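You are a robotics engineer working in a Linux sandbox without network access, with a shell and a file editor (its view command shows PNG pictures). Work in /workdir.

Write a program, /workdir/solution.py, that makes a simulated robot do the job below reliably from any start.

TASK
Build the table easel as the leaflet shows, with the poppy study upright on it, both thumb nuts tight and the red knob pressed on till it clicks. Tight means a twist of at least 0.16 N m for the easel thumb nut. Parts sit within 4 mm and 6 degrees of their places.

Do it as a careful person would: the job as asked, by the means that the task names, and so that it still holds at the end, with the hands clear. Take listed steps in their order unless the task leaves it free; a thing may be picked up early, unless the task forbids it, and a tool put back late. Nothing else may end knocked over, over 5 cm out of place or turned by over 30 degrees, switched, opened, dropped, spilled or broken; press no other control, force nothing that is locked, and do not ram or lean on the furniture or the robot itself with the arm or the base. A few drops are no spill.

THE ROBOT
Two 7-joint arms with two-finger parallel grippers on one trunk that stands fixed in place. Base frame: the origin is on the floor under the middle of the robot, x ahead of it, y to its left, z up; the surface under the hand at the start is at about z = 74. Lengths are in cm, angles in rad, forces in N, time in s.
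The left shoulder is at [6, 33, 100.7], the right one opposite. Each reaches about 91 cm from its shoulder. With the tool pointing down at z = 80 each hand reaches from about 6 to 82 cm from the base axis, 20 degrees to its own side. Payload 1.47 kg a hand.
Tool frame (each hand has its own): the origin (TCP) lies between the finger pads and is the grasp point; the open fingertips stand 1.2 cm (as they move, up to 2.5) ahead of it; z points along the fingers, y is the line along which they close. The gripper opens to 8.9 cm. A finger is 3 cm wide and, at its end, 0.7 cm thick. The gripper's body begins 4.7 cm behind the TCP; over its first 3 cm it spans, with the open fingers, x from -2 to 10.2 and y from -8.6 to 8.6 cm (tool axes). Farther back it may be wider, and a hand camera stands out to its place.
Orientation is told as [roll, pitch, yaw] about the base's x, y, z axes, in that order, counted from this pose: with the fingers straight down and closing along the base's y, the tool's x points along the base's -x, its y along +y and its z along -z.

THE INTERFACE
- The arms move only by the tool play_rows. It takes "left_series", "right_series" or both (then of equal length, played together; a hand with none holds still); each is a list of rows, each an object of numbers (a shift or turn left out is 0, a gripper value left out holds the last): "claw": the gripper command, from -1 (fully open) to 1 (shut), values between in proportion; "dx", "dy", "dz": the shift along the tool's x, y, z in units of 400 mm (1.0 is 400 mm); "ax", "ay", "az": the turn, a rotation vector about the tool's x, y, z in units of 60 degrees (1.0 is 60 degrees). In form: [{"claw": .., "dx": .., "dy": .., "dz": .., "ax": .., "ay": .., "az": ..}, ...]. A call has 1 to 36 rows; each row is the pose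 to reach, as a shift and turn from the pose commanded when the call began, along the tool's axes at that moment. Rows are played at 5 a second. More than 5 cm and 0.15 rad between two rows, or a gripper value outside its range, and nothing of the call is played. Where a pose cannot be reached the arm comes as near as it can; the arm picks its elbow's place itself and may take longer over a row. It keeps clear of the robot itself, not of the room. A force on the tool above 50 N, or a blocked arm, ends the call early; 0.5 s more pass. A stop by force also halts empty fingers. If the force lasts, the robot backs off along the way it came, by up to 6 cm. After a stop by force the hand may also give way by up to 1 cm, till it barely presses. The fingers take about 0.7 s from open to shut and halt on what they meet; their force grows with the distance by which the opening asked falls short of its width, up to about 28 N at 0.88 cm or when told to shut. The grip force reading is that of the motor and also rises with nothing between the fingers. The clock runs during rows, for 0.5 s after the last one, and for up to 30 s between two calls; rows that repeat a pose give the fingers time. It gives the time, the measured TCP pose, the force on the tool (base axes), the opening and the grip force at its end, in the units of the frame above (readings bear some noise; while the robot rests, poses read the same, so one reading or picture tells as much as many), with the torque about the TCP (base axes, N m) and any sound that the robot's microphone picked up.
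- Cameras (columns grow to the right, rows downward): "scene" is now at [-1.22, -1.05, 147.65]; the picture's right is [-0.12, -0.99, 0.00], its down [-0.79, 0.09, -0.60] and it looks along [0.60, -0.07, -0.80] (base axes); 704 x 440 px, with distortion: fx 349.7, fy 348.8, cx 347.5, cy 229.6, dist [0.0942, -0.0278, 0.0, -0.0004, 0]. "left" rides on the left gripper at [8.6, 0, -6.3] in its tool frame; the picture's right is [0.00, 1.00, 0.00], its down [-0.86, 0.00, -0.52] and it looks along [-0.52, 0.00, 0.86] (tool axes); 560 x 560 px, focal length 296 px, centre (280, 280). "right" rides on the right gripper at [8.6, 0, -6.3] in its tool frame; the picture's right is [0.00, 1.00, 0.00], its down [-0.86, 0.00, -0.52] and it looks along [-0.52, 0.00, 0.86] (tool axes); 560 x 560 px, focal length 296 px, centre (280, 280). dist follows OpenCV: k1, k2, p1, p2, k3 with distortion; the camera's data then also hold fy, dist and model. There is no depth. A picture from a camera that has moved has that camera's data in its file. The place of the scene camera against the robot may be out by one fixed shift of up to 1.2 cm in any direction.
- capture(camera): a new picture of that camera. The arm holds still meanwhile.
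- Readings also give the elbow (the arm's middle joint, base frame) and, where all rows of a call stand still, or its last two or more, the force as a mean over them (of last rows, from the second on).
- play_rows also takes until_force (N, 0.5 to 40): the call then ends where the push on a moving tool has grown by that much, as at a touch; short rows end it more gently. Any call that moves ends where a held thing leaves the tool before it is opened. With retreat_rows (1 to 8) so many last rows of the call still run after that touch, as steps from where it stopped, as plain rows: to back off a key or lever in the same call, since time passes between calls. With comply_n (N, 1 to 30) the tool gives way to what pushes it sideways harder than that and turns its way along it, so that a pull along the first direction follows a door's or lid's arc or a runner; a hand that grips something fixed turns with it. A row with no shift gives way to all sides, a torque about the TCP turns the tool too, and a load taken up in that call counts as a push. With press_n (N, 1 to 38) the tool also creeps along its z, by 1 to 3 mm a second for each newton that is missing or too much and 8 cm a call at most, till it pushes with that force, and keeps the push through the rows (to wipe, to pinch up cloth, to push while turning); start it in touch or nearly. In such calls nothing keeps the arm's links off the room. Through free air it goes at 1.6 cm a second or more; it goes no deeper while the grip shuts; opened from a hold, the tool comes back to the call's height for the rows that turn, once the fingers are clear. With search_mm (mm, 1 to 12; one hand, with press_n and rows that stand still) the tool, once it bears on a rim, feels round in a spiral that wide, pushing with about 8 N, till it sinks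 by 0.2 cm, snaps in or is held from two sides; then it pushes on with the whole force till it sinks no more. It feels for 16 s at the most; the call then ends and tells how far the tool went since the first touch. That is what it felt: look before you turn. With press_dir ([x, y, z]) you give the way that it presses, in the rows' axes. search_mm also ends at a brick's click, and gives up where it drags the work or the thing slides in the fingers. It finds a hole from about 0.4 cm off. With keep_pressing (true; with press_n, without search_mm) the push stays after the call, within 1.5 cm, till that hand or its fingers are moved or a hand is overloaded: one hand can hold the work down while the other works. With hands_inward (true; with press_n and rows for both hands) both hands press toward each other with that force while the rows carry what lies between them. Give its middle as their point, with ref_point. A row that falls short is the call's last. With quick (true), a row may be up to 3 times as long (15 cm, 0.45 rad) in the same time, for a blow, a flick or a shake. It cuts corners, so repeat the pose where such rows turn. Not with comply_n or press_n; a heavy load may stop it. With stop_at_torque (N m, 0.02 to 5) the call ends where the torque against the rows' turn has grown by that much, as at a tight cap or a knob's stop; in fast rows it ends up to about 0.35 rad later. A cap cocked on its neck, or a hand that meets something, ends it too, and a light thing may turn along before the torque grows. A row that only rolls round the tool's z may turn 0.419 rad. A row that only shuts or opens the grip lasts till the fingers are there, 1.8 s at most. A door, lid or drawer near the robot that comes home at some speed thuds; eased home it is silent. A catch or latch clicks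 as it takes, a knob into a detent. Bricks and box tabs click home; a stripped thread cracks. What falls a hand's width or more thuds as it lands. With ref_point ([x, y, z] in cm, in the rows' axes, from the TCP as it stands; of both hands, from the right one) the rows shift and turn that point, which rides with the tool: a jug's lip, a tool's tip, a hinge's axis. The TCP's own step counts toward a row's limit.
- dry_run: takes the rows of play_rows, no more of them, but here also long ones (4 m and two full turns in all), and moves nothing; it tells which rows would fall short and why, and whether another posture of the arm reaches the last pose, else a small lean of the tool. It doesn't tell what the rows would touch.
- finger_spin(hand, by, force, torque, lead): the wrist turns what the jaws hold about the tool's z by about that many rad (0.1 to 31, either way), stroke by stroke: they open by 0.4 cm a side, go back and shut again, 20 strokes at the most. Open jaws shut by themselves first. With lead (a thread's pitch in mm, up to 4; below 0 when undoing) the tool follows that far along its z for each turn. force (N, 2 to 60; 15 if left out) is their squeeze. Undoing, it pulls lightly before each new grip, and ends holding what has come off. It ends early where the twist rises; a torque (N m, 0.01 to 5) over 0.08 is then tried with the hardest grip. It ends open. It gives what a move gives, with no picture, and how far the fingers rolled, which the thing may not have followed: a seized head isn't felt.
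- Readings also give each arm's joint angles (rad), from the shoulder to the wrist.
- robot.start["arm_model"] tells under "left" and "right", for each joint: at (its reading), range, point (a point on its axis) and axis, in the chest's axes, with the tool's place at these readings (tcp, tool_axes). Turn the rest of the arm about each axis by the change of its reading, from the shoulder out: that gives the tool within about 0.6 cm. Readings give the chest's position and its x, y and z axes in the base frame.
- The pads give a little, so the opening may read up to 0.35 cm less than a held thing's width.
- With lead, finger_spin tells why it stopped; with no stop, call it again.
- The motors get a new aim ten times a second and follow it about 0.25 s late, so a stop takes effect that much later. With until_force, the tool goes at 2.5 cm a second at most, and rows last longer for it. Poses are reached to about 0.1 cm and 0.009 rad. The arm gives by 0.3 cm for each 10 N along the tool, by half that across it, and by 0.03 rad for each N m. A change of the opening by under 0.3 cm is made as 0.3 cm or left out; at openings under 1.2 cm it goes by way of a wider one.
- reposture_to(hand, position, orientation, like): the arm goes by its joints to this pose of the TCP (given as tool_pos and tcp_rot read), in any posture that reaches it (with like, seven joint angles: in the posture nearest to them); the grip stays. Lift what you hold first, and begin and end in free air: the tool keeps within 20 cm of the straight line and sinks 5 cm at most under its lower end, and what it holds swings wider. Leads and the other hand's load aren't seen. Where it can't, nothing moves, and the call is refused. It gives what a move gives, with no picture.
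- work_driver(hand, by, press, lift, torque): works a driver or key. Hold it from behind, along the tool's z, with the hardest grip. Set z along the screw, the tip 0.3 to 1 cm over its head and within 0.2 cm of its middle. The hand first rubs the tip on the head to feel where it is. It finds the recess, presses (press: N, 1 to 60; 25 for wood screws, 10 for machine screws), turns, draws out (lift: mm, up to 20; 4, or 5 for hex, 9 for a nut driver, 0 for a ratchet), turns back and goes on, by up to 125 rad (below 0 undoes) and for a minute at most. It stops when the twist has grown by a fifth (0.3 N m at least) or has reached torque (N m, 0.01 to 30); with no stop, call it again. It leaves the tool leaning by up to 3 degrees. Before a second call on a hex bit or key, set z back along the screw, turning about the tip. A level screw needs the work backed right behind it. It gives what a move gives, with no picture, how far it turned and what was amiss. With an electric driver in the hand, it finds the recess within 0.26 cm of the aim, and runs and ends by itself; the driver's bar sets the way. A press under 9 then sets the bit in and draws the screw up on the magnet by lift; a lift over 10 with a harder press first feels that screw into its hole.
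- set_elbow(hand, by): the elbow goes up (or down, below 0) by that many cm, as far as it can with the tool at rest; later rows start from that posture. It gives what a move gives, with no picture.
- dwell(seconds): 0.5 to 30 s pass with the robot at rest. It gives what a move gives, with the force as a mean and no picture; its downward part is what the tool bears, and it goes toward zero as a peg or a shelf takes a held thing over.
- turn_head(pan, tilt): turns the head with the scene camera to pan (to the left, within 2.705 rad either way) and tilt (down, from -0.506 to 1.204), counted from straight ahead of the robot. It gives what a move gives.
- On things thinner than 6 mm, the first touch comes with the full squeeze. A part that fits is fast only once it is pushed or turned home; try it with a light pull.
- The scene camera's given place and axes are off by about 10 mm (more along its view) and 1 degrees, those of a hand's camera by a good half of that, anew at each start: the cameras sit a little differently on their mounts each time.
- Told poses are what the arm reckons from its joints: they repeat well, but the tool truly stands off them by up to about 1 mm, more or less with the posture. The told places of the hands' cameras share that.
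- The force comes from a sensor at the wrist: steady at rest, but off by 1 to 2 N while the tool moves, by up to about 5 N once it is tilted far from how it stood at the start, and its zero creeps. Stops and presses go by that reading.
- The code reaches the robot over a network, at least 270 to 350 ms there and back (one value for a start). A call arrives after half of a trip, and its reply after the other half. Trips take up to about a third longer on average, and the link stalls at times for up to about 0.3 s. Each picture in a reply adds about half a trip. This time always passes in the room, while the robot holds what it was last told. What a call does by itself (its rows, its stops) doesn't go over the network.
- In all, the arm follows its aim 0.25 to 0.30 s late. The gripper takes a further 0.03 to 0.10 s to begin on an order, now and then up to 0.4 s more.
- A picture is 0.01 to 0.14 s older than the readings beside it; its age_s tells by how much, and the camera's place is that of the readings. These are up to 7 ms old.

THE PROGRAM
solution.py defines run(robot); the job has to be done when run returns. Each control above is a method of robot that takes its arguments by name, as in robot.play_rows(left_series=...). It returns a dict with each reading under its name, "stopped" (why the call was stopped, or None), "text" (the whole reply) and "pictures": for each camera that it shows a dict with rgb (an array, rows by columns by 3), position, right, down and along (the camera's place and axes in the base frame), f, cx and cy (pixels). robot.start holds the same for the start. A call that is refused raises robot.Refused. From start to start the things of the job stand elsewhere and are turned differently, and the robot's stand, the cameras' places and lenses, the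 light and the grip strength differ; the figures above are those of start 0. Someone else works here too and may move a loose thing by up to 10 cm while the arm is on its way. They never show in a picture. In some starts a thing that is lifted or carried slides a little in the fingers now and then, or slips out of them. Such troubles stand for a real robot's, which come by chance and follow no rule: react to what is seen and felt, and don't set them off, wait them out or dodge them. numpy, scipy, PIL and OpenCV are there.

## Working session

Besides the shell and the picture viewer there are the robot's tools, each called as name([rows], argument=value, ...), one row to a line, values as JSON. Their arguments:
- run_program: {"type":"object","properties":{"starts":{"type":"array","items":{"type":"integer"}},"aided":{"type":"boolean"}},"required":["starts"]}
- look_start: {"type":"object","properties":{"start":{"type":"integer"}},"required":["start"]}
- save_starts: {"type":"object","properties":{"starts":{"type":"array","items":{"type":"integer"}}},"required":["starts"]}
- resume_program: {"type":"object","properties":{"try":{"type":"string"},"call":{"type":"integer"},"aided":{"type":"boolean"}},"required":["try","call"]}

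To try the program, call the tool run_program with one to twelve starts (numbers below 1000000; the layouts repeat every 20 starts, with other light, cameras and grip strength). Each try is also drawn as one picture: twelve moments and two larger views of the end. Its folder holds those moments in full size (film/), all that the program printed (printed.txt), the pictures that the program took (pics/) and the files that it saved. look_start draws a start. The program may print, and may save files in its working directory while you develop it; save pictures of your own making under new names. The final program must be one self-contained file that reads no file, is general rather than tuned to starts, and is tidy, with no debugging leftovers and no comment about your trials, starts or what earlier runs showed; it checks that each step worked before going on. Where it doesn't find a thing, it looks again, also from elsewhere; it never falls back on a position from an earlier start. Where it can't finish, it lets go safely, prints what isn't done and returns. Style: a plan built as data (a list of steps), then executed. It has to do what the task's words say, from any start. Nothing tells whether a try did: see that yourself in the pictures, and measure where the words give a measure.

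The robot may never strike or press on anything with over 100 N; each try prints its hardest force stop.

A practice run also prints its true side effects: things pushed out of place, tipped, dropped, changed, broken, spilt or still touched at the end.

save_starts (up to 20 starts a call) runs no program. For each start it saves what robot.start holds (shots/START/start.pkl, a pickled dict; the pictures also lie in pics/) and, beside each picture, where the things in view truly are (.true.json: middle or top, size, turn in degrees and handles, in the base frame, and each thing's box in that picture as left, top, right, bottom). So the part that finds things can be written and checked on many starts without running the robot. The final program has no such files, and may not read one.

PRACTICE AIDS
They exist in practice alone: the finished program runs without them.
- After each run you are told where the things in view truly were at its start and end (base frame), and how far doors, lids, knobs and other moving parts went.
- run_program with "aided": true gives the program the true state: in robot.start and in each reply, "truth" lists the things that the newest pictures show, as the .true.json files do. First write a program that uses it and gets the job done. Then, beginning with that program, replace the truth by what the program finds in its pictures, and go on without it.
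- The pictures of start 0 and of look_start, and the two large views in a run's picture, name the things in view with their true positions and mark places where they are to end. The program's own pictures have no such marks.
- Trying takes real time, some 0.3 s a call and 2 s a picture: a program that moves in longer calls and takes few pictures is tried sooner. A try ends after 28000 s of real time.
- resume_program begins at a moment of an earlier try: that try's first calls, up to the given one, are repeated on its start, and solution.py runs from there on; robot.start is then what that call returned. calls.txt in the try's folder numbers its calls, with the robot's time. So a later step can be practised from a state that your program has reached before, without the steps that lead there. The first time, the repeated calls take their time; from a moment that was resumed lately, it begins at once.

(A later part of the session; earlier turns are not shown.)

```bash
cd /workdir; cat > v/tilts.py <<'E'
import sys; sys.path.insert(0,'/workdir')
from dev import *
import collections
D=collections.defaultdict(list)
for r in sys.argv[1:]:
    f=open(f'runs/{r}/log.pkl','rb'); o=[]
    while 1:
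        try: o.append(pickle.load(f))
        except Exception: break
    steps=[(int(l.split()[0]),l.split('STEP')[1].strip()) for l in open(f'runs/{r}/dbg.txt') if '==== STEP' in l]
    if steps[-1][1]!='brush beaker': continue
    last={}
    for n,name,k,rep in o:
        if n>steps[-1][0] and isinstance(rep,dict) and rep.get('truth'):
            b=[t for t in rep['truth'] if t['name']=='easel base']
            if not b: continue
            b=b[0]; yaw=np.radians(b['yaw']); c,s=np.cos(yaw),np.sin(yaw)
            for t in rep['truth']:
                d=np.array(t['centre'])-b['centre']; x,y=c*d[0]+s*d[1],-s*d[0]+c*d[1]
                if abs(x)<12 and abs(y)<9: last[t['name'],int(round(x/7))]=(x,y,t['centre'][2],(t.get('yaw',0)-b['yaw']+90)%180-90,t.get('tilt'))
    for k,v in last.items(): D[k].append(v)
for k,v in sorted(D.items()):
    v=np.array(v,float); print(k,len(v),'mean',v[:,:3].mean(0).round(2),'dyaw',v[:,3].astype(int),'tilt',v[:,4])
E
python3 v/tilts.py 023_start1{00,01,02,03,04,05,06,07,08,09,10,11}; python3 - <<'E'
import sys; sys.path.insert(0,'/workdir')
from rp import *
k=KINDS['pin']; up=KINDS['upright'].shape.hull.at(shift(0,0,-5.6))
for g in k.grips[:3]:
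    print([round(float((hand_boxes(g.width+2*g.play)+hand_boxes(g.width)).gaps((shift(0,d,0)@g.T)[None],up)[0]),2) for d in (0,.07,.15)])
E
```

```text
('brush beaker', 1) 8 mean [ 7.02 -4.96 77.9 ] dyaw [-86 -83 -19 -49 -87  19 -28 -63] tilt [0. 0. 0. 0. 0. 0. 0. 0.]
('easel base', 0) 8 mean [ 0.   0.  75.4] dyaw [0 0 0 0 0 0 0 0] tilt [0. 0. 0. 0. 0. 0. 0. 0.]
('easel brace', -1) 8 mean [-7.48  4.96 77.2 ] dyaw [ 0  0  0  0  0  0 -1  0] tilt [0. 0. 0. 0. 0. 0. 0. 0.]
('easel brace', 1) 8 mean [ 7.53  4.93 77.2 ] dyaw [ 0  0  0  0  0  0 -1  0] tilt [0. 0. 0. 0. 0. 0. 0. 0.]
('easel cross rail', 0) 8 mean [ 0.01  1.99 92.6 ] dyaw [0 0 1 0 0 0 0 0] tilt [0. 0. 0. 0. 0. 0. 0. 0.]
('easel ledge', 0) 8 mean [ 0.03  1.02 81.8 ] dyaw [0 0 0 0 0 0 0 0] tilt [3. 3. 2. 3. 2. 3. 2. 3.]
('easel mast', 0) 8 mean [ 0.03  2.02 87.  ] dyaw [0 0 0 0 0 0 0 0] tilt [0. 0. 0. 0. 0. 0. 0. 0.]
('easel upright', -1) 8 mean [-7.47  2.01 84.61] dyaw [-1 -1 -1  0 -2 -1 -2 -1] tilt [0. 0. 0. 1. 0. 0. 0. 0.]
('easel upright', 1) 8 mean [ 7.49  2.01 84.61] dyaw [ 0 -1 -1 -1 -1 -1 -1 -1] tilt [0. 0. 0. 0. 0. 0. 0. 0.]
('poppy study board', 0) 5 mean [ 0.02  0.03 88.9 ] dyaw [0 0 0 0 0] tilt [6. 6. 6. 6. 6.]
('shelf pin', -1) 8 mean [-7.47  1.96 80.4 ] dyaw [-1 -1  3 -3 -1 -3  0 -2] tilt [  3.   3. 135.  45.   2.  45.  22. 157.]
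('shelf pin', 1) 8 mean [ 7.5   2.04 80.4 ] dyaw [ 0 -3 -1 -4  0 -4  0 -4] tilt [23. 45.  2. 45. 23. 45. 23. 45.]
('small water pot', -1) 8 mean [-6.96 -4.93 77.3 ] dyaw [  1  35  34 -23 -54  39  36  23] tilt [  0. 180.   0.   0.   0.   0.   0.   0.]
('steel washer', -1) 8 mean [-7.47  1.95 93.31] dyaw [ 68 -38  86 -46 -50 -66 -40 -45] tilt [0. 0. 0. 0. 0. 0. 0. 0.]
('steel washer', 1) 7 mean [ 7.53  1.98 93.3 ] dyaw [-22  22  87 -19 -49 -48  21] tilt [0. 0. 0. 0. 0. 0. 0.]
('top clamp', 0) 8 mean [ 0.06  1.48 95.25] dyaw [0 0 0 0 0 0 0 0] tilt [5. 5. 5. 4. 5. 5. 5. 5.]
[0.22, 0.15, 0.08]
[-1.4, -1.42, -1.43]
[-2.0, -2.07, -2.15]
```

```bash
cd /workdir; grep -n "STEP water pot" -A200 runs/023_start102/dbg.txt | grep -v "reposture\|play_rows\|viewpoints" | cut -c1-150 | sed '/STEP brush/q' | head -70; grep -n "found again: beaker\|grasp beaker\|still there\|seated brush" runs/026_start96/dbg.txt | tail -16 | cut -c1-150; grep -n "seated brush" -B2 runs/026_start96/dbg.txt | cut -c1-150
```

```text
1623: 770 1643.8 ==== STEP water pot
1624- 770 1643.8 grasp pot right 2 0.560 [ 49.172 -30.711  79.062]
1627- 773 1647.9 measured [[pot [155] 0.990]] 1.000 #321
1628- 773 1647.9 off by [0.143 0.001]
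1631- 776 1652.2 still there 204 0.730 #322
1634- 778 1656.0 INJECT drop pot lift [ 48.212 -30.289  81.662]
1636- 779 1657.2 TROUBLE the pot slipped out of the fingers
1639- 783 1660.6 measured [[base [72 74] 0.970]] 1.000 #323
1643- 791 1673.3       pot [ 46.384 -37.297  74.001] [-0. -0.  1.] True 0.665 0.229 0.500 390 0.628
1644- 791 1673.3       pot [ 46.14  -37.555  74.01 ] [ 0.    -1.     0.001] True 0.766 0.915 0.500 247 1.374
1645- 791 1673.3       pot [ 46.135 -37.542  74.012] [-0.    -1.    -0.001] True 0.766 0.855 0.500 338 1.315
1646- 791 1673.3       pot [ 46.349 -37.286  73.999] [ 0.  0. -1.] True 0.665 0.272 0.500 253 0.671
1647- 791 1673.3       pot [ 46.136 -37.538  76.136] [ 0. -1.  0.] True 0.766 0.873 0.500 339 1.333
1648- 791 1673.3 found again: pot [ 45.152 -39.836  76.134] [ 0. -1.  0.] True
1649- 791 1673.3 measured [[base [62 80 109 127 109] 0.960]] 1.000 #324
1650- 791 1673.3 measured [[stand [5 41 102 106 100] 0.850]] 1.000 #325
1651- 791 1673.3 measured [[tray [59 199 148 154 154] 0.890]] 1.000 #326
1652- 791 1673.3 measured [[beaker [10 12 26 49 56] 0.780]] 1.000 #327
1653- 791 1673.3 grasp pot right 4 1.120 [ 47.135 -35.208  77.487]
1655- 793 1676.7 measured [[pot [71] 1.000]] 1.000 #328
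1656- 793 1676.7 off by [0.075 0.008]
1659- 796 1681.2 still there 114 0.982 #329
1662- 799 1684.9 measured [[pot [79] 0.970]] 1.000 #330
1663- 799 1684.9 in hand [ 0.042 -0.036 -0.077 -0.002  0.004  0.002]
1664- 799 1684.9 seating right 0.950 [0 -1 5]
1668- 803 1689.6 measured [[pot [81 27] 0.870] [base [194 73] 0.910]] 1.000 #331
1669- 803 1689.6 in hand [ 0.022 -0.008 -0.057  0.004  0.009 -0.003]
1670- 803 1689.6 line up [[0.009 -0.999 2.978]] [-0.003 -0.008  0.005]
1672- 804 1693.5 pushed -0.380 of -0.450
1673- 806 1693.5 measured [[pot [89 14] 0.910] [base [176 74] 0.890]] 1.000 #332
1674- 806 1693.5 in hand [ 0.022 -0.058  0.016 -0.008 -0.004  0.006]
1675- 806 1693.5 line up [[-0.073 0.150 0.368]] [ 0.006  0.021 -0.002]
1677- 807 1695.9 pushed -0.450 of -0.450
1678- 809 1695.9 measured [[pot [81 15] 0.940] [base [177 75] 0.860]] 1.000 #333
1679- 809 1695.9 in hand [ 0.027 -0.048  0.009 -0.005 -0.004  0.004]
1680- 809 1695.9 line up [[0.071 -0.009 0.413]] [ 0.001 -0.005 -0.002]
1682- 810 1700.1 pushed 0.580 of 0.600
1684- 811 1701.7 pushed 1.490 of 1.500
1686- 812 1704.3 pushed 1.930 of 2.400
1687- 812 1704.3 left 0.074
1691- 817 1708.4 measured [[base [71 177] 0.890]] 1.000 #334
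1692- 817 1708.4 measured [[pot [10 118] 0.760] [base [74 174] 0.930]] 1.000 #335
1693- 817 1708.4 seated water pot [-0.016  0.016  0.032  0.027  0.009  0.   ] share 0.758 0.500 True
1694- 817 1708.4 STATE water pot
1695- 817 1708.4 ==== STEP brush beaker
1112: 643 1372.0 still there 136 0.762 #230
1160: 674 1419.1 still there 76 0.941 #238
1181: 690 1442.9 still there 69 0.979 #242
1223: 716 1481.1 still there 176 0.960 #251
1257: 736 1514.6 grasp beaker right 1 0.570 [58.294 28.699 79.432]
1270: 748 1537.0 still there 161 0.981 #258
1289: 765 1561.7 found again: beaker [66.425 28.95  75.717] [ 0.    -1.    -0.001] True
1292: 765 1561.7 grasp beaker left 4 1.160 [61.081 29.75  77.11 ]
1299: 771 1572.6 still there 104 1.000 #261
1314: 782 1591.5 grasp beaker right 1 0.500 [51.51  26.466 79.403]
1334: 799 1621.0 found again: beaker [52.834 27.091 80.204] [-0.  0. -1.] True
1337: 799 1621.0 grasp beaker left 7 6.050 [52.834 27.091 80.477]
1345: 804 1631.4 still there 118 0.966 #271
1353: 808 1637.9 grasp beaker right 6 1.720 [ 41.271  -2.031 114.478]
1364: 818 1648.7 still there 69 0.986 #274
1395: 839 1682.4 seated brush beaker [ 0.019  0.004  0.093 -0.009  0.004  0.   ] share 0.909 True True
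1393- 839 1682.4 measured [[base [171 178] 0.930]] 1.000 #277
1394- 839 1682.4 measured [[beaker [48 62] 0.910] [base [172 177] 0.940]] 1.000 #278
1395: 839 1682.4 seated brush beaker [ 0.019  0.004  0.093 -0.009  0.004  0.   ] share 0.909 True True
```

```bash
cd /workdir; ls; wc -l src/*.py; grep -n "beyond" src/*.py
```

```text
all.py
ba0.py
cal006.pkl
cal12L.npy
cal12left.npy
cal12right.npy
crop.py
d1.py
d2.py
d3.py
d4.py
d5.py
dd.py
dev.py
devrun.py
e1.py
e10.py
e11.py
e12.py
e2.py
e3.py
e9.py
ed.py
endview.py
fake.py
fdrop.py
final.py
fk.sh
geo.py
ih.py
k1.py
kin0.py
lg.sh
lib0.py
logger.py
mk.py
montage.py
mx.py
p1.py
pics
q1.py
q2.py
r1.py
r10.py
r11.py
r12.py
r13.py
r14.py
r15.py
r2.py
r3.py
r4.py
r5.py
r6.py
r7.py
r8.py
r9.py
rp.py
runs
sh.py
shots
sl.sh
solution.py
src
src_016
src_019
src_020
src_022
src_023
src_025
src_026
src_026pre
st.py
start0
t0.py
t1.py
t2.py
t3.py
t4.py
t5.py
t6.py
t7.py
t8.py
v
w1.py
w10.py
w2.py
w3.py
w4.py
w5.py
w6.py
w7.py
w8.py
w9.py
x1.py
x2.py
x3.py
x4.py
x5.py
x6.py
x_corner.py
x_ho.py
x_stress.py
y1.py
y2.py
y3.py
y4.py
y5.py
y6.py
z1.py
z2.py
z3.py
z4.py
z5.py
zm.py
   196 src/a_math.py
   141 src/b_shapes.py
    30 src/c_hand.py
   289 src/d_vision.py
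   236 src/e_arm.py
   328 src/f_parts.py
   467 src/g_scene.py
   267 src/h_motion.py
   341 src/i_handle.py
   663 src/j_build.py
  2958 total
src/j_build.py:10:    home through the last gate. way: its direction of travel, in its own axes. beyond: how far past
src/j_build.py:22:    beyond: float = 0.4
src/j_build.py:40:                way=(0, 1, 0), beyond=0, otherwise=otherwise)
src/j_build.py:52:         beyond=-1.5, peek=(0, -3.5, 3.6)),
src/j_build.py:59:           [[(O, f"{side} upright", (0, 0, 19.7))]], beyond=-0.45) for side, x in SIDES),
src/j_build.py:187:        """How awkward the remaining steps would be with the base at a site, or a little beyond."""
src/j_build.py:294:        seat = base @ step.seat @ pose(min(step.beyond, 0) * np.array(step.way))
src/j_build.py:474:        home = travel @ step.seat[:3, :3] @ step.way + min(step.beyond, 0)
src/j_build.py:477:                and thrust.slide(home + max(step.beyond, 0), home - 0.25, 4)):
```

```bash
cd /workdir; cat src/j_build.py
```

```text
# ---------------------------------------------------------------------------- the plan

@dataclass(eq=False)
class Step:
    """One step of the leaflet.

    seat: the part's pose on the base. approach: where it comes from, in the base's axes.
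    gates: the holes or posts that it meets on the way, each as a list of (point on the part,
    name of an earlier step, point on that step's part). finish: the Builder method that brings it
    home through the last gate. way: its direction of travel, in its own axes. beyond: how far past
    its seat it is pushed to make sure that it bears; below 0 it is let go that much short of it.
    peek: a place beside the first gate from which the part hides nothing. otherwise: another way
    to the same end.
    """
    name: str
    kind: str
    seat: np.ndarray = None
    approach: tuple = ()
    gates: tuple = ()
    finish: str = "push_home"
    way: tuple = (0, 0, -1)
    beyond: float = 0.4
    peek: tuple = ()
    otherwise: "Step" = None


FOOT = 0.8           # height of the feet of everything that stands in the base
THREAD_PITCH = 1.0   # mm
NUT_TORQUE = 0.22    # N m, with a margin over the 0.16 that counts as tight
NUT_TRAVEL = 28      # rad; a nut that stops sooner than that is not yet down
HOPELESS = 50        # the cost of a step that no hand can do
O = (0, 0, 0)
SIDES = (("right", 7.5), ("left", -7.5))


def pin_step(side, x, face, otherwise=None):
    """A pin that goes into an upright from the front (face -1) or from the back (face 1)."""
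    return Step(f"{side} pin", "pin", shift(x, 2, FOOT + 5.6) @ HALF_TURN[face > 0],
                (0, 6.4 * face, 0), [[((0, 2.6, 0), f"{side} upright", (0, 0.8 * face, 5.63))]],
                way=(0, 1, 0), beyond=0, otherwise=otherwise)


PLAN = [
    Step("base", "base"),
    *(Step(f"{side} upright", "upright", shift(x, 2, FOOT), (0, 0, 5.2),
           [[(O, "base", (x, 2, 2.8))]]) for side, x in SIDES),
    *(Step(f"{side} brace", "brace", shift(x, 4.825, FOOT), (0, 1.8, 5),
           [[((0, 0.225, 0), "base", (x, 5.05, 2.8))]]) for side, x in SIDES),
    *(pin_step(side, x, -1, pin_step(side, x, 1)) for side, x in SIDES),
    Step("ledge", "ledge", shift(0, 1.05, FOOT + 6), (0, 0, 16),
         [[((x, 0.95, 0), f"{side} upright", (0, 0, 17.3)) for side, x in SIDES]],
         beyond=-1.5, peek=(0, -3.5, 3.6)),
    Step("mast", "mast", shift(0, 2, FOOT), (0, 0, 10.7),
         [[(O, "ledge", (0, 0.95, 1.4))], [(O, "base", (0, 2, 2.8))]]),
    Step("cross rail", "rail", shift(0, 2, FOOT + 17.3), (0, 0, 9.3),
         [[(O, "mast", (0, 0, 23.6))],
          [((x, 0, 0), f"{side} upright", (0, 0, 19.7)) for side, x in SIDES]], peek=(0, -3, 2)),
    *(Step(f"{side} washer", "washer", shift(x, 2, FOOT + 18.5), (0, 0, 4),
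           [[(O, f"{side} upright", (0, 0, 19.7))]], beyond=-0.45) for side, x in SIDES),
    *(Step(f"{side} thumb nut", "nut", shift(x, 2, FOOT + 18.8), (0, 0, 4),
           [[(O, f"{side} upright", (0, 0, 19.7))]], "screw_down") for side, x in SIDES),
    Step("poppy study", "study", shift(0, -0.62, FOOT + 7.42) @ turn(X, -0.08), (0, -2, 4),
         [[(O, "ledge", (0, -1.65, 2.2))]]),
    Step("top clamp", "clamp", shift(0, 1.5, FOOT + 20.5), (0, 0, 6.2),
         [[((0, 0.5, 0.6), "mast", (0, 0, 23.6))]]),
    Step("red knob", "knob", shift(0, 2, FOOT + 23.6), (0, 0, 3.6),
         [[(O, "mast", (0, 0, 24.4))]], "click_on"),
    Step("water pot", "pot", shift(-7, -5, FOOT), (0, -1, 5), [[(O, "base", (-7, -5, 2.8))]]),
    Step("brush beaker", "beaker", shift(7, -5, FOOT), (0, -1, 5), [[(O, "base", (7, -5, 2.8))]]),
]


# ---------------------------------------------------------------------------- building

class Thrust:
    """A held part on its way through a gate. Depths count from the gate's mouth."""
    STANDOFF = -0.45
    INSIDE = 0.35

    def __init__(self, arm, at_gate, way):
        self.arm, self.at_gate, self.way = arm, at_gate, way

    def depth(self, tool=None):
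        return ((self.arm.tool if tool is None else tool) - self.at_gate)[:3, 3] @ self.way

    def past(self, depth):
        return self.depth() > depth or self.arm.clicked

    def at(self, depth, line):
        """The tool's pose at a depth, on the line through another pose."""
        return pose((depth - self.depth(line)) * self.way) @ line

    def push(self, depth, force, step=0.1, line=None):
        """Goes on to a depth, on its own line or another, unless the push grows by force."""
        line = self.arm.aim if line is None else line
        goals = self.at(self.depth(), line), self.at(depth, line)
        self.arm.move(*goals, step=step, until_force=force)
        LOG("pushed", round(self.depth(), 2), "of", round(depth, 2))
        return self.depth()

    def probe(self, depth, enough, force, radii, line, step=0.1):
        """Backs off and pushes again, on lines round the given one, till it gets deep enough."""
        side = unit(np.cross(self.way, (1, 2, 3)))
        for radius in radii:
            for angle in np.linspace(0, 2 * PI, int(45 * radius) + 1, endpoint=False):
                if self.past(enough):
                    return
                self.arm.move(self.at(self.depth() - 0.3, self.arm.aim))
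                aside = pose(radius * moved(turn(self.way, angle), side))
                self.push(depth, force, step, aside @ line)

    def enter(self, rubbing):
        """Gets the part in. If the rim stops it, it rubs or hops round till it finds the hole."""
        if 0.1 < self.push(0.6, 3, line=self.at_gate) < 0.5:
            self.push(0.7, 4)
        if not rubbing:
            self.probe(0.6, self.INSIDE, 3, (0.12, 0.24), self.at_gate)
        elif not self.past(self.INSIDE):
            self.arm.press(self.way, 8, search_mm=3)
            LOG("felt", self.arm.tool[:3, 3] - self.at_gate[:3, 3])
        return self.past(self.INSIDE)

    def slide(self, depth, enough, force, step=0.1):
        """Pushes on to a depth. A part that binds too soon is pushed harder if the table backs
        that, and then eased this way and that."""
        if not self.past(depth - 0.05):
            self.push(depth, force, step)
        if not self.past(enough):
            self.push(depth, force * (1 + abs(self.way[2])), step)
        self.probe(depth, enough, force, [0.08], self.arm.aim, step)
        return self.past(enough - 0.3)


class Builder(Handler):
    """Carries out the steps of the plan."""
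    WORK_ROOM = Boxes.of(((-16, -20, 0), (16, 14, 9)))

    def __init__(self, robot):
        super().__init__(robot, Scene())
        self.built = {}
        self.site = None
        self.unchecked = None    # the step and part last let go, and whether it was felt to be home
        self.scene.base.seat = SAME

    # ---- the base is turned side-on to the robot, so that one hand has each of its faces

    def base_tracks(self, goals):
        """Ways for the base to the goals, as rows of (x, y, yaw), each with a cost."""
        T = self.scene.base.T
        start, share = np.r_[T[:2, 3], yaw_of(T)], np.linspace(0, 1, 9)[1:, None]
        detours = [(0, 5, 0), (0, -5, 0), *itertools.product((-8, -4), (-4, 0, 4), (0, 0.3))]
        for goal in goals:
            vias = [(start + goal) / 2, *start + np.multiply(detours, (1, 1, goal[2] - start[2]))]
            for k, via in enumerate(vias):
                length = np.linalg.norm((via - start)[:2]) + np.linalg.norm((goal - via)[:2])
                yield (0.05 * length + 0.3 * (k > 0),
                       np.vstack([start + share * (via - start), via + share * (goal - via)]))

    def best_tracks(self, goals):
        """For each goal the way that disturbs the fewest parts and no fixture, and its cost."""
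        scene, base = self.scene, self.scene.base
        costs, tracks = map(np.array, zip(*self.base_tracks(goals)))
        swept = base.shape.hull.at(flat(*tracks.reshape(-1, 3).T))
        for thing in scene.known([base] + scene.riders()):
            boxes = thing.shape.body.at(thing.T)
            now = base.shape.hull.at(base.T).clearance(boxes)[0]
            gaps = swept.clearance(boxes, 2).reshape(len(tracks), -1)
            costs += (gaps.min(1) < min(1.0, now - 0.2)) * (3 if thing in scene.movable() else 100)
        overhang = scene.near_edge - (swept.middle - swept.extent())[:, 0].reshape(len(tracks), -1)
        costs += 100 * (overhang[:, -1] > -0.5)
        by_goal = costs.reshape(len(goals), -1)
        best = by_goal.argmin(1) + np.arange(len(goals)) * by_goal.shape[1]
        return tracks[best], costs[best]

    def stages(self, base):
        """The steps that remain, each with what is then in the way if the base has this pose:
        the fixtures and the easel so far."""
        scene, easel = self.scene, self.scene.base.shape.hull.at(base)
        gone = scene.movable() + [scene.base]
        for step in PLAN[1:]:
            gone = gone + scene.every(step.kind)
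            if step.name not in self.built:
                yield step, scene.boxes(gone) + easel
            easel += KINDS[step.kind].shape.hull.at(base @ step.seat)

    def rehearse(self, site):
        """How awkward the remaining steps would be with the base at a site, or a little beyond."""
        base = shift(1.2) @ flat(*site)
        costs = [self.easiest(step, base, boxes)[0] for step, boxes in self.stages(base)]
        LOG("rehearsed", site, round(sum(costs), 1), np.round(costs, 1))
        return sum(costs)

    def make_room(self):
        """Moves the parts that would be much harder to take up with the easel beside them."""
        def effort(thing, boxes):
            parts = thing.T @ np.array(thing.kind.turns)
            found = self.stances(self.wishes(thing.kind), parts, thing.exit, boxes)
            return found[0].cost if found else HOPELESS

        stages = [(step.kind, boxes) for step, boxes in self.stages(self.scene.base.T)]
        for thing in self.scene.movable():
            now, then = stages[0][1], dict(stages)[thing.kind.name]
            if (thing.shape.hull.at(thing.T).touch(self.work_room)
                    and effort(thing, then) > effort(thing, now) + 2.5):
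                LOG("making room", thing.kind.name)
                self.shift_thing(thing, self.work_room)

    def choose_site(self):
        """A place for the base at which the hands can do every step."""
        sites = np.array(list(itertools.product(np.arange(44, 60, 2.5), np.arange(-16, 9, 3.0),
                                                (-0.3, -0.15, 0, 0.15, 0.3))))
        costs = self.best_tracks(sites)[1]
        promise, tried = costs + (((sites - (51, -6, 0)) / (6, 7, 0.25)) ** 2).sum(1), []
        while promise.min() < 100 and len(tried) < 14:
            k = promise.argmin()
            tried.append((costs[k] + self.rehearse(sites[k]), k))
            if len(tried) >= 4 and min(tried)[0] < HOPELESS:
                break
            promise += 4 * np.exp(-(((sites - sites[k]) / (3, 3.5, 0.18)) ** 2).sum(1))
        if not tried:
            raise Trouble("there is no room to turn the base")
        return sites[min(tried)[1]]

    def drag(self, track):
        """Drags the base along as much of the track as one grip allows."""
        base, options = self.scene.base, []
        obstacles = self.scene.room() + self.scene.boxes([base] + self.scene.riders())
        for stance in self.picks(base, self.wishes(base.kind)):
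            linkage, tools = stance.arm.linkage, track @ stance.grip.T
            hand = hand_boxes(stance.grip.width + 2 * stance.grip.play)
            gaps = hand.gaps(tools, obstacles)
            q, count = linkage.follow(stance.q[None], stance.T[None])[0], 0
            for tool, room in zip(tools, gaps):
                q, reached = linkage.follow(q, tool[None], 5)
                if (not reached[0] or room < 0.4 or linkage.strain(q)[0][0] > 2
                        or linkage.links(q).touch(obstacles, 1.5)):
                    break
                count += 1
            options.append((stance.cost - 5 * count / len(track), count, stance))
        _, count, stance = min([o for o in options if o[1]] or [(0, 0, None)], key=lambda o: o[0])
        if not count:
            raise Trouble("no hand can get at the base")
        arm = stance.arm
        swept = hand_boxes(WIDE_OPEN).at(track[:count] @ stance.grip.T)
        if self.other(arm).boxes().touch(swept.grown(12)):
            self.retire(self.other(arm), swept.grown(6))
        if self.grasp(base, stance):
            LOG("drag", count, "of", len(track))
            try:
                lifted = [pose(0.12 * Z) @ T @ inv(base.local) for T in track[:count]]
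                arm.play(arm.path(pose(0.12 * Z) @ arm.aim, *lifted, step=1.8)
                         + [pose(-0.12 * Z) @ lifted[-1]])
            finally:
                T = arm.tool @ inv(stance.grip.T)
                base.set(flat(*T[:2, 3], yaw_of(T)))
                self.let_go(arm)
            arm.move(pose(base.LIFT / 2) @ arm.aim)
            self.spread(arm)
            if not self.scene.confirms(self.look(arm), base):
                self.relocate(base, base.T[:3, 3])

    def base_serves(self, step):
        """Whether the base is at its site, or near enough to it for a step."""
        scene, off = self.scene, np.array(gap(self.scene.base.T, flat(*self.site)))
        return (off < (1.2, 0.08)).all() or (
            (off < (3, 0.2)).all() and step.seat is not None
            and self.easiest(step, scene.base.T, scene.boxes(scene.loose()))[0] < HOPELESS)

    def place_base(self, step):
        """Brings the base to its site, or back there if it has strayed."""
        base = self.scene.base
        if self.site is None:
            self.site = self.choose_site()
            self.work_room = self.WORK_ROOM.at(flat(*self.site))
        for _ in range(7):
            if self.base_serves(step):
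                return
            for arm in self.arms:
                self.empty_hand(arm)
            tracks, costs = self.best_tracks([self.site])
            LOG("base track", costs[0], tracks[0][[7, 15]])
            if costs[0] > 100:
                self.site = None
                raise Trouble("the base's way is blocked")
            self.clear(base.shape.hull.grown(0.75).at(flat(*tracks[0].T)))
            self.drag(flat(*tracks[0].T))
        raise Trouble("the base could not be turned")

    # ---- fetching a part

    def seatings(self, step, wishes, base, things):
        """Stances for putting a part in its place. An arm that reaches round to the other arm's
        side of the easel leaves that little room to watch from."""
        seat = base @ step.seat @ pose(min(step.beyond, 0) * np.array(step.way))
        found = self.stances(wishes, [seat @ T for T in KINDS[step.kind].turns],
                             base[:3, :3] @ step.approach, things)
        for s in found:
            wrist = moved(s.T, -22 * Z) - seat[:3, 3]
            s.cost += 0.15 * max(-wrist[1] * np.sign(s.arm.linkage.shoulder[1]), 0)
< truncated lines 300-363 >
...t[name].T for _, name, _ in gate]
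        own = np.array([point for point, _, _ in gate], float)
        theirs = np.array([moved(T, point) for T, (_, _, point) in zip(hosts, gate)])
        axes = (self.scene.base.T @ step.seat)[:3, :3]
        if len(gate) > 1:
            up = unit(np.mean(hosts, 0)[:3, 2])
            back = unit(np.cross(up, theirs[0] - theirs[1]))
            axes = np.column_stack([np.cross(back, up), back, up])
        return pose(theirs.mean(0) - axes @ own.mean(0), axes)

    def hosts(self, gate):
        return list({self.built[name]: None for name in [n for _, n, _ in gate] + ["base"]})

    def blindness(self, tools, subjects, points, way):
        """How far, in cm, cameras on hands at these poses leave the part's place against its
        hosts in doubt, across its way. Subjects are (shape, pose), the part first."""
        fixed = Boxes.join(shape.core.at(T) for shape, T in subjects) + self.scene.boxes(
            [arm.load for arm in self.arms if arm.load], "core")
        hands = Boxes.join(hand_boxes(opening).at(tool)[:-3] for tool, opening in tools)
        total = np.tile(np.eye(3) / 0.3 ** 2, (len(points), 1, 1))
        for tool, _ in tools:
            camera = tool @ CAMERA
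            eye, known = camera[:3, 3], np.tile(np.eye(3), (2, len(points), 1, 1))
            for k, (shape, T) in enumerate(subjects):
                edge, tangents = shape.outline(moved(inv(T), eye), 0.03)
                edge, tangents = moved(T, edge), tangents @ T[:3, :3].T
                local = moved(inv(camera), edge)
                keep = abs(local[:, :2]).max(1) < 0.85 * local[:, 2]
                keep &= ~(fixed + hands).hide(edge, eye)
                pull = unit(np.cross(tangents, edge - eye))
                pull *= 500 / np.linalg.norm(local, axis=1, keepdims=True)
                near = keep / (1 + (np.linalg.norm(edge - points[:, None], axis=2) / 3.5) ** 2)
                known[min(k, 1)] += np.einsum("pn,ni,nj->pij", near, pull, pull)
            depth = 0.012 * (points - eye)
            total += np.linalg.inv(np.linalg.inv(known).sum(0) + depth[:, None] * depth[..., None])
        across = np.eye(3) - 0.9 * np.outer(way, way)
        return np.sqrt(np.einsum("ij,pji->p", across, np.linalg.inv(total)).max())

    def watch(self, step, gate, stance):
        """Brings the free hand's camera to where it best sees the part meet the gate."""
        arm, watcher = stance.arm, self.other(stance.arm)
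        meeting = self.gate_pose(step, gate)
        way = meeting[:3, :3] @ step.way
        part = pose(Thrust.STANDOFF * way) @ meeting
        holder = part @ arm.load.kind.turns[stance.tag] @ inv(arm.load.local)
        points = moved(meeting, [point for point, _, _ in gate])
        subjects = [(arm.load.shape, part)] + [(host.shape, host.T) for host in self.hosts(gate)]
        taken = stance.sweep() + arm.boxes() + arm.load.shape.hull.at(part)
        spread = np.ptp(points, axis=0).max()

        def flaw(tool):
            hands = (holder, arm.opening), (tool, WIDE_OPEN)
            return 40 * self.blindness(hands, subjects, points, way)

        if not self.take_viewpoint(watcher, points.mean(0), taken, flaw,
                                   reach=(14 + spread / 4, 24 + spread / 4)):
            self.retire(watcher, taken)

    def sight(self, step, gate, stance, earlier=()):
        """Measures the part against a gate. Gives the thrust that takes it through, how far it is
        off that line in cm and rad, and the sightings of the gate's hosts."""
        arm, own = stance.arm, [point for point, _, _ in gate]
        seen = self.check_load(arm, *self.hosts(gate), earlier=earlier)
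        meeting = self.gate_pose(step, gate)
        part = arm.load.T @ inv(arm.load.kind.turns[stance.tag])
        thrust = Thrust(arm, meeting @ inv(part) @ arm.tool, meeting[:3, :3] @ step.way)
        aside = np.linalg.norm(np.cross(moved(inv(meeting) @ part, own) - own, step.way), axis=1)
        LOG("line up", (moved(inv(meeting) @ part, own) - own).round(3).tolist(), to_twist(inv(meeting) @ part)[3:])
        return thrust, np.array([aside.max(), gap(meeting, part)[1]]), seen

    def line_up(self, step, gate, stance):
        """Brings the part to just before a gate and gives its thrust through that."""
        arm, earlier = stance.arm, []
        if step.peek and gate is step.gates[0]:
            part = arm.load.T @ inv(arm.load.kind.turns[stance.tag])
            goal = self.gate_pose(step, gate) @ pose(step.peek) @ inv(part) @ arm.tool
            arm.move(pose(max(goal[2, 3] - arm.aim[2, 3], 0) * Z) @ arm.aim, goal, step=2)
        for attempt in range(7):
            thrust, off, seen = self.sight(step, gate, stance, earlier)
            earlier = earlier or seen
            if ((off < np.array((0.11, 0.025)) * (1 + 0.19 * attempt)).all()
                    and abs(thrust.depth() - thrust.STANDOFF) < 0.3):
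                return thrust
            if thrust.depth() > thrust.STANDOFF + 0.2:
                thrust.push(thrust.STANDOFF, 8, 0.5)
            thrust.push(thrust.STANDOFF, 6, 0.5, thrust.at_gate)
        raise Trouble(f"the {step.kind} cannot be lined up")

    # ---- bringing it home by feel

    def enter(self, step, gate, stance):
        """Gets the part into a gate and gives its thrust. Rubbing suits the firm base; the other
        parts stand loose and would be dragged along by it. A level push that misses the hole only
        shoves the easel along, so it is checked by sight."""
        for attempt in range(3):
            self.watch(step, gate, stance)
            thrust = self.line_up(step, gate, stance)
            inside = thrust.enter(step.way[2] != 0 and (gate[0][1] == "base") != (attempt == 1))
            if inside and not step.way[2]:
                thrust.push(1.0, 4)
                thrust = self.sight(step, gate, stance)[0]
                inside = thrust.past(0.55)
            if inside:
                return thrust
            thrust.push(thrust.STANDOFF, 10, 0.3)
        raise Trouble(f"the {step.kind} does not go in")

    def push_home(self, step, stance):
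        """Slides the part through its last gate to its seat."""
        point, name, host_point = step.gates[-1][0]
        travel = moved(step.seat, point) - moved(self.built[name].seat, host_point)
        home = travel @ step.seat[:3, :3] @ step.way + min(step.beyond, 0)
        thrust = self.enter(step, step.gates[-1], stance)
        if not ((home < thrust.depth() + 0.9 or thrust.slide(home - 0.5, home - 0.7, 5, 0.35))
                and thrust.slide(home + max(step.beyond, 0), home - 0.25, 4)):
            raise Trouble(f"the {step.kind} is stuck on its way")
        LOG("left", home - thrust.depth())
        return True

    def screw_down(self, step, stance):
        """Sets the nut on its stud and turns it; tells whether it got tight."""
        arm = stance.arm
        self.watch(step, step.gates[-1], stance)
        thrust = self.line_up(step, step.gates[-1], stance)
        if thrust.push(0.8, 3, line=thrust.at_gate) > 0.68:
            raise Trouble("the nut does not meet its stud")
        swept = arm.hand().at([arm.tool @ turn(Z, k * PI / 8) for k in range(16)])
        if self.other(arm).boxes().touch(swept, 3):
            self.retire(self.other(arm), swept)
        turned = 0
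        for _ in range(6):
            if not arm.command("finger_spin", hand=arm.side, by=31, lead=THREAD_PITCH,
                               torque=NUT_TORQUE):
                turned = np.inf    # no longer known
                continue
            arm.aim, reason = arm.tool, arm.reply["stopped"] or ""
            turned += arm.reply.get("fingers rolled") or 0
            LOG("SPIN", arm.tool[:3, 3], arm.reply.get("fingers rolled"), arm.reply.get("strokes"), arm.reply.get("heard"))
            if "torque asked for" in reason and turned > NUT_TRAVEL:
                return True
            if "nothing" in reason:
                break
        return False

    def click_on(self, step, stance):
        """Presses the knob on, harder each time, till it is heard to click."""
        thrust = self.enter(step, step.gates[-1], stance)
        for force in (20, 30):
            if not stance.arm.clicked:
                thrust.push(2.2, force, 0.15)
                LOG("CLICK", stance.arm.tool[:3, 3], stance.arm.reply[stance.arm.side + "_contact_force"], stance.arm.reply.get("heard"))
        if not stance.arm.clicked:
            raise Trouble("the knob does not click")
        return True

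    def put_in(self, step):
        """Fetches the step's part, brings it to its seat and lets go."""
        if step.otherwise:
            step = self.easiest(step, self.scene.base.T, self.scene.boxes(self.scene.loose()))[1]
        stance = self.fetch(step)
        arm, thing = stance.arm, stance.arm.load
        LOG("seating", arm.side, round(stance.cost, 2), step.approach)
        self.travel(arm, stance.hover, stance.q, stance.sweep())
        arm.engaged = True
        try:
            for gate in step.gates[:-1]:
                self.enter(step, gate, stance).slide(1.2, 0.9, 4)
            finished = getattr(self, step.finish)(step, stance)
        except Trouble as trouble:
            LOG("TROUBLE in put_in", trouble)
            way = (self.scene.base.T @ step.seat)[:3, :3] @ step.way
            Thrust(arm, stance.hover, way).push(0, 15, 0.5)
            if self.still_holds(arm):
                raise
            finished = step.finish == "push_home"
        thing.set(step.seat, self.scene.base, step.seat)
        self.unchecked = step, thing, finished
        self.let_go(arm)
        self.spread(arm)

    def approve(self):
        """Counts the part that was last let go as built in, if it is seen to be. If not, it counts
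        as loose: where it was seen or, if it was not seen, in an unknown place."""
        step, thing, finished = self.unchecked
        share, home = self.examine(step, thing)
        self.unchecked = None
        if home and finished:
            thing.seat, self.built[step.name] = step.seat, thing
            return
        if home and step.finish == "screw_down":
            raise Impasse("the nut does not get tight")
        if share < 0.52:
            thing.guess, thing.carrier = None, None
        else:
            way = (self.scene.base.T @ step.seat)[:3, :3] @ step.way
            thing.set(thing.T, level=False)
            thing.exit = way * min(self.scene.base.T[:3, :3] @ step.approach @ way, -6)
        raise Trouble(f"the {step.kind} is not in its place")

    # ---- checking, and starting afresh

    def still_holds(self, arm):
        arm.play([arm.aim] * 3, 0)
        return arm.holds()

    def inspect(self, arm, thing):
        """A picture of a built-in part from a good place, if the arm can get to one."""
        base, middle = self.scene.base, moved(thing.T, thing.kind.middle)
        subjects = [(thing.shape, thing.T), (base.shape, base.T)]

        def flaw(tool):
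            sight = unit((tool @ CAMERA)[:3, 3] - middle) @ thing.T[:3, :3]
            facing = max([sight @ normal for _, _, normal in thing.shape.marks], default=1)
            return (40 * self.blindness([(tool, WIDE_OPEN)], subjects, middle[None], 0 * Z)
                    + 10 * (facing < 0.4))

        there = self.take_viewpoint(arm, middle, self.other(arm).boxes(), flaw)
        return self.look(arm) if there else []

    def check_base(self):
        """Finds the base anew unless both cameras' pictures agree with it; gives pictures."""
        base, views = self.scene.base, self.look(*self.arms)
        if not in_view(self.scene.sightings(base, views)) or self.scene.confirms(views, base):
            return views
        self.relocate(base, base.T[:3, 3])
        return self.look(*self.arms)

    def examine(self, step, thing):
        """Looks at a part that was let go at its seat. Gives the share of its edges that show, and
        whether it sits there. One that shows only faintly is taken to."""
        scene, views, helpers = self.scene, self.check_base(), list(self.arms)
        while True:
            seen = scene.measure(views, [thing, scene.base])[0]
            facing = scene.face(thing, views)
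            share, home = support(seen), thing.kind.like(thing.local, step.seat, 0.3, 0.12)
            LOG("seated", step.name, to_twist(inv(step.seat) @ thing.local), "share", share, facing, home)
            if share > 0.75 and home and facing or not helpers:
                break
            thing.guess.T = thing.guess.nominal
            views += self.inspect(helpers.pop(), thing)
        if share < 0.65:
            thing.guess.T, home = thing.guess.nominal, share > 0.52
        return share, home

    def recover(self, thorough):
        """Backs both hands off and finds out where things are after a mishap."""
        scene, near = self.scene, self.scene.base.T[:3, 3]
        for arm in self.arms:
            if arm.load and not self.still_holds(arm):
                near = arm.load.T[:3, 3]
                arm.load.guess, arm.load.carrier, arm.load = None, None, None
            arm.engaged = False
            self.withdraw(arm, 1.5)
            self.spread(arm)
        self.check_base()
        for thing in scene.things:
            if not thing.guess:
                self.relocate(thing, near)
        if thorough:
            scene.review(self.survey(), [])

    def do(self, step):
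        """Carries out a step, starting it afresh after a mishap."""
        reasons = []
        while len(reasons) < 9:
            try:
                if reasons:
                    self.recover(thorough=reasons[-1] in reasons[:-1] or "astray" in reasons[-1])
                if step.seat is None:
                    self.place_base(step)
                    self.make_room()
                    self.built[step.name] = self.scene.base
                    return
                if not self.unchecked:
                    self.place_base(step)
                    self.put_in(step)
                return self.approve()
            except Trouble as trouble:
                LOG("TROUBLE", trouble)
                reasons.append(str(trouble))
        raise Impasse(reasons[-1])

    def stand_down(self):
        """Sets down what the hands still hold and takes them clear of the work."""
        for action, arm in itertools.product((self.empty_hand, self.retire), self.arms):
            arm.engaged = False
            with contextlib.suppress(Trouble):
                action(arm)


def run(robot):
    builder = Builder(robot)
    try:
        builder.take_stock()
        for step in PLAN:
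            builder.do(step)
    except (Trouble, Impasse, robot.Refused) as reason:
        print(f"Stopped: {reason}.")
    builder.stand_down()
    undone = [step.name for step in PLAN if step.name not in builder.built]
    print(f"Not done: {', '.join(undone)}." if undone else "The easel is built.")
```

```bash
cd /workdir; python3 - <<'E'
from ed import sub
sub('j_build.py', "way=(0, 1, 0), beyond=0, otherwise=otherwise)", "way=(0, 1, 0), beyond=-0.07 * face, otherwise=otherwise)")
E
grep -n "beyond=-0.07" src/j_build.py; cat fk.sh; time ./fk.sh 0 5 2>&1 | tail -5
```

```text
40:                way=(0, 1, 0), beyond=-0.07 * face, otherwise=otherwise)
#!/bin/bash
# fake-plan layouts on both cores
cd /workdir; printf "%s\n" "$@" | xargs -P2 -I{} sh -c 'python3 fake.py {} 2>&1 | tail -3 | cut -c1-300' | sort -n
0 ok | site [51.5 -1.   0. ] t 1026 cpu 33 short 0 risk 5/90 [] ['ledge', 'nut', 'DRAG', '[', ']', 'brace', 'brace']
5 ok | site [54.   -4.   -0.15] t 957 cpu 26 short 0 risk 1/76 [] ['DRAG', '[', ']', 'brace']
real	0m34.027s
user	0m58.776s
sys	0m1.533s
```

```bash
cd /workdir; cat final.py; cat mk.py; cat endview.py
```

```text
"""writes the final solution: the sources without the development log lines"""
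import re, sys, ast, dev
def text():
    s=''.join(l for l in dev.source().splitlines(True) if not l.strip().startswith('LOG('))
    s=s.replace("        except NoWay as trouble:\n","        except NoWay:\n")
    s=s.replace("        except Trouble as trouble:\n            way =","        except Trouble:\n            way =")
    assert 'LOG(' not in s and 'SHOW(' not in s
    return s
if __name__=='__main__':
    s=text(); ast.parse(s); open(sys.argv[1] if len(sys.argv)>1 else 'v/final.py','w').write(s)
    for n,l in enumerate(s.splitlines(),1):
        if len(l)>100: print(n,len(l),l)
    print(len(s.splitlines()),'lines')
"""mk.py [until] [resume state]: writes the development solution.py"""
import sys, dev
until=sys.argv[1] if len(sys.argv)>1 else ''; res=sys.argv[2] if len(sys.argv)>2 else ''
extra=open(sys.argv[3]).read() if len(sys.argv)>3 else ''
open('/workdir/solution.py','w').write(dev.source()+open('logger.py').read()+open('devrun.py').read()+f'UNTIL={until!r}\nRESUME={res and "/workdir/"+res!r}\n'+extra)
"""zoomed last film frame of each run round the easel, from the true base position"""
from dev import *
ims=[];lab=[]
for r in sys.argv[1:]:
    f=sorted(glob.glob(f'runs/{r}/film/*.png'))[-1]; im=cv2.imread(f)
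    # the red knob and pot are the reddest things near the middle of the picture
    h,w=im.shape[:2]; c=im[int(h*.27):int(h*.68),int(w*.33):int(w*.66)]
    ims.append(cv2.resize((255*(c/255.)**.75).astype(np.uint8),None,fx=2.1*704/w,fy=2.1*704/w,interpolation=cv2.INTER_CUBIC)); lab.append(r)
tile(ims,'v/s.png',2000,lab)
```

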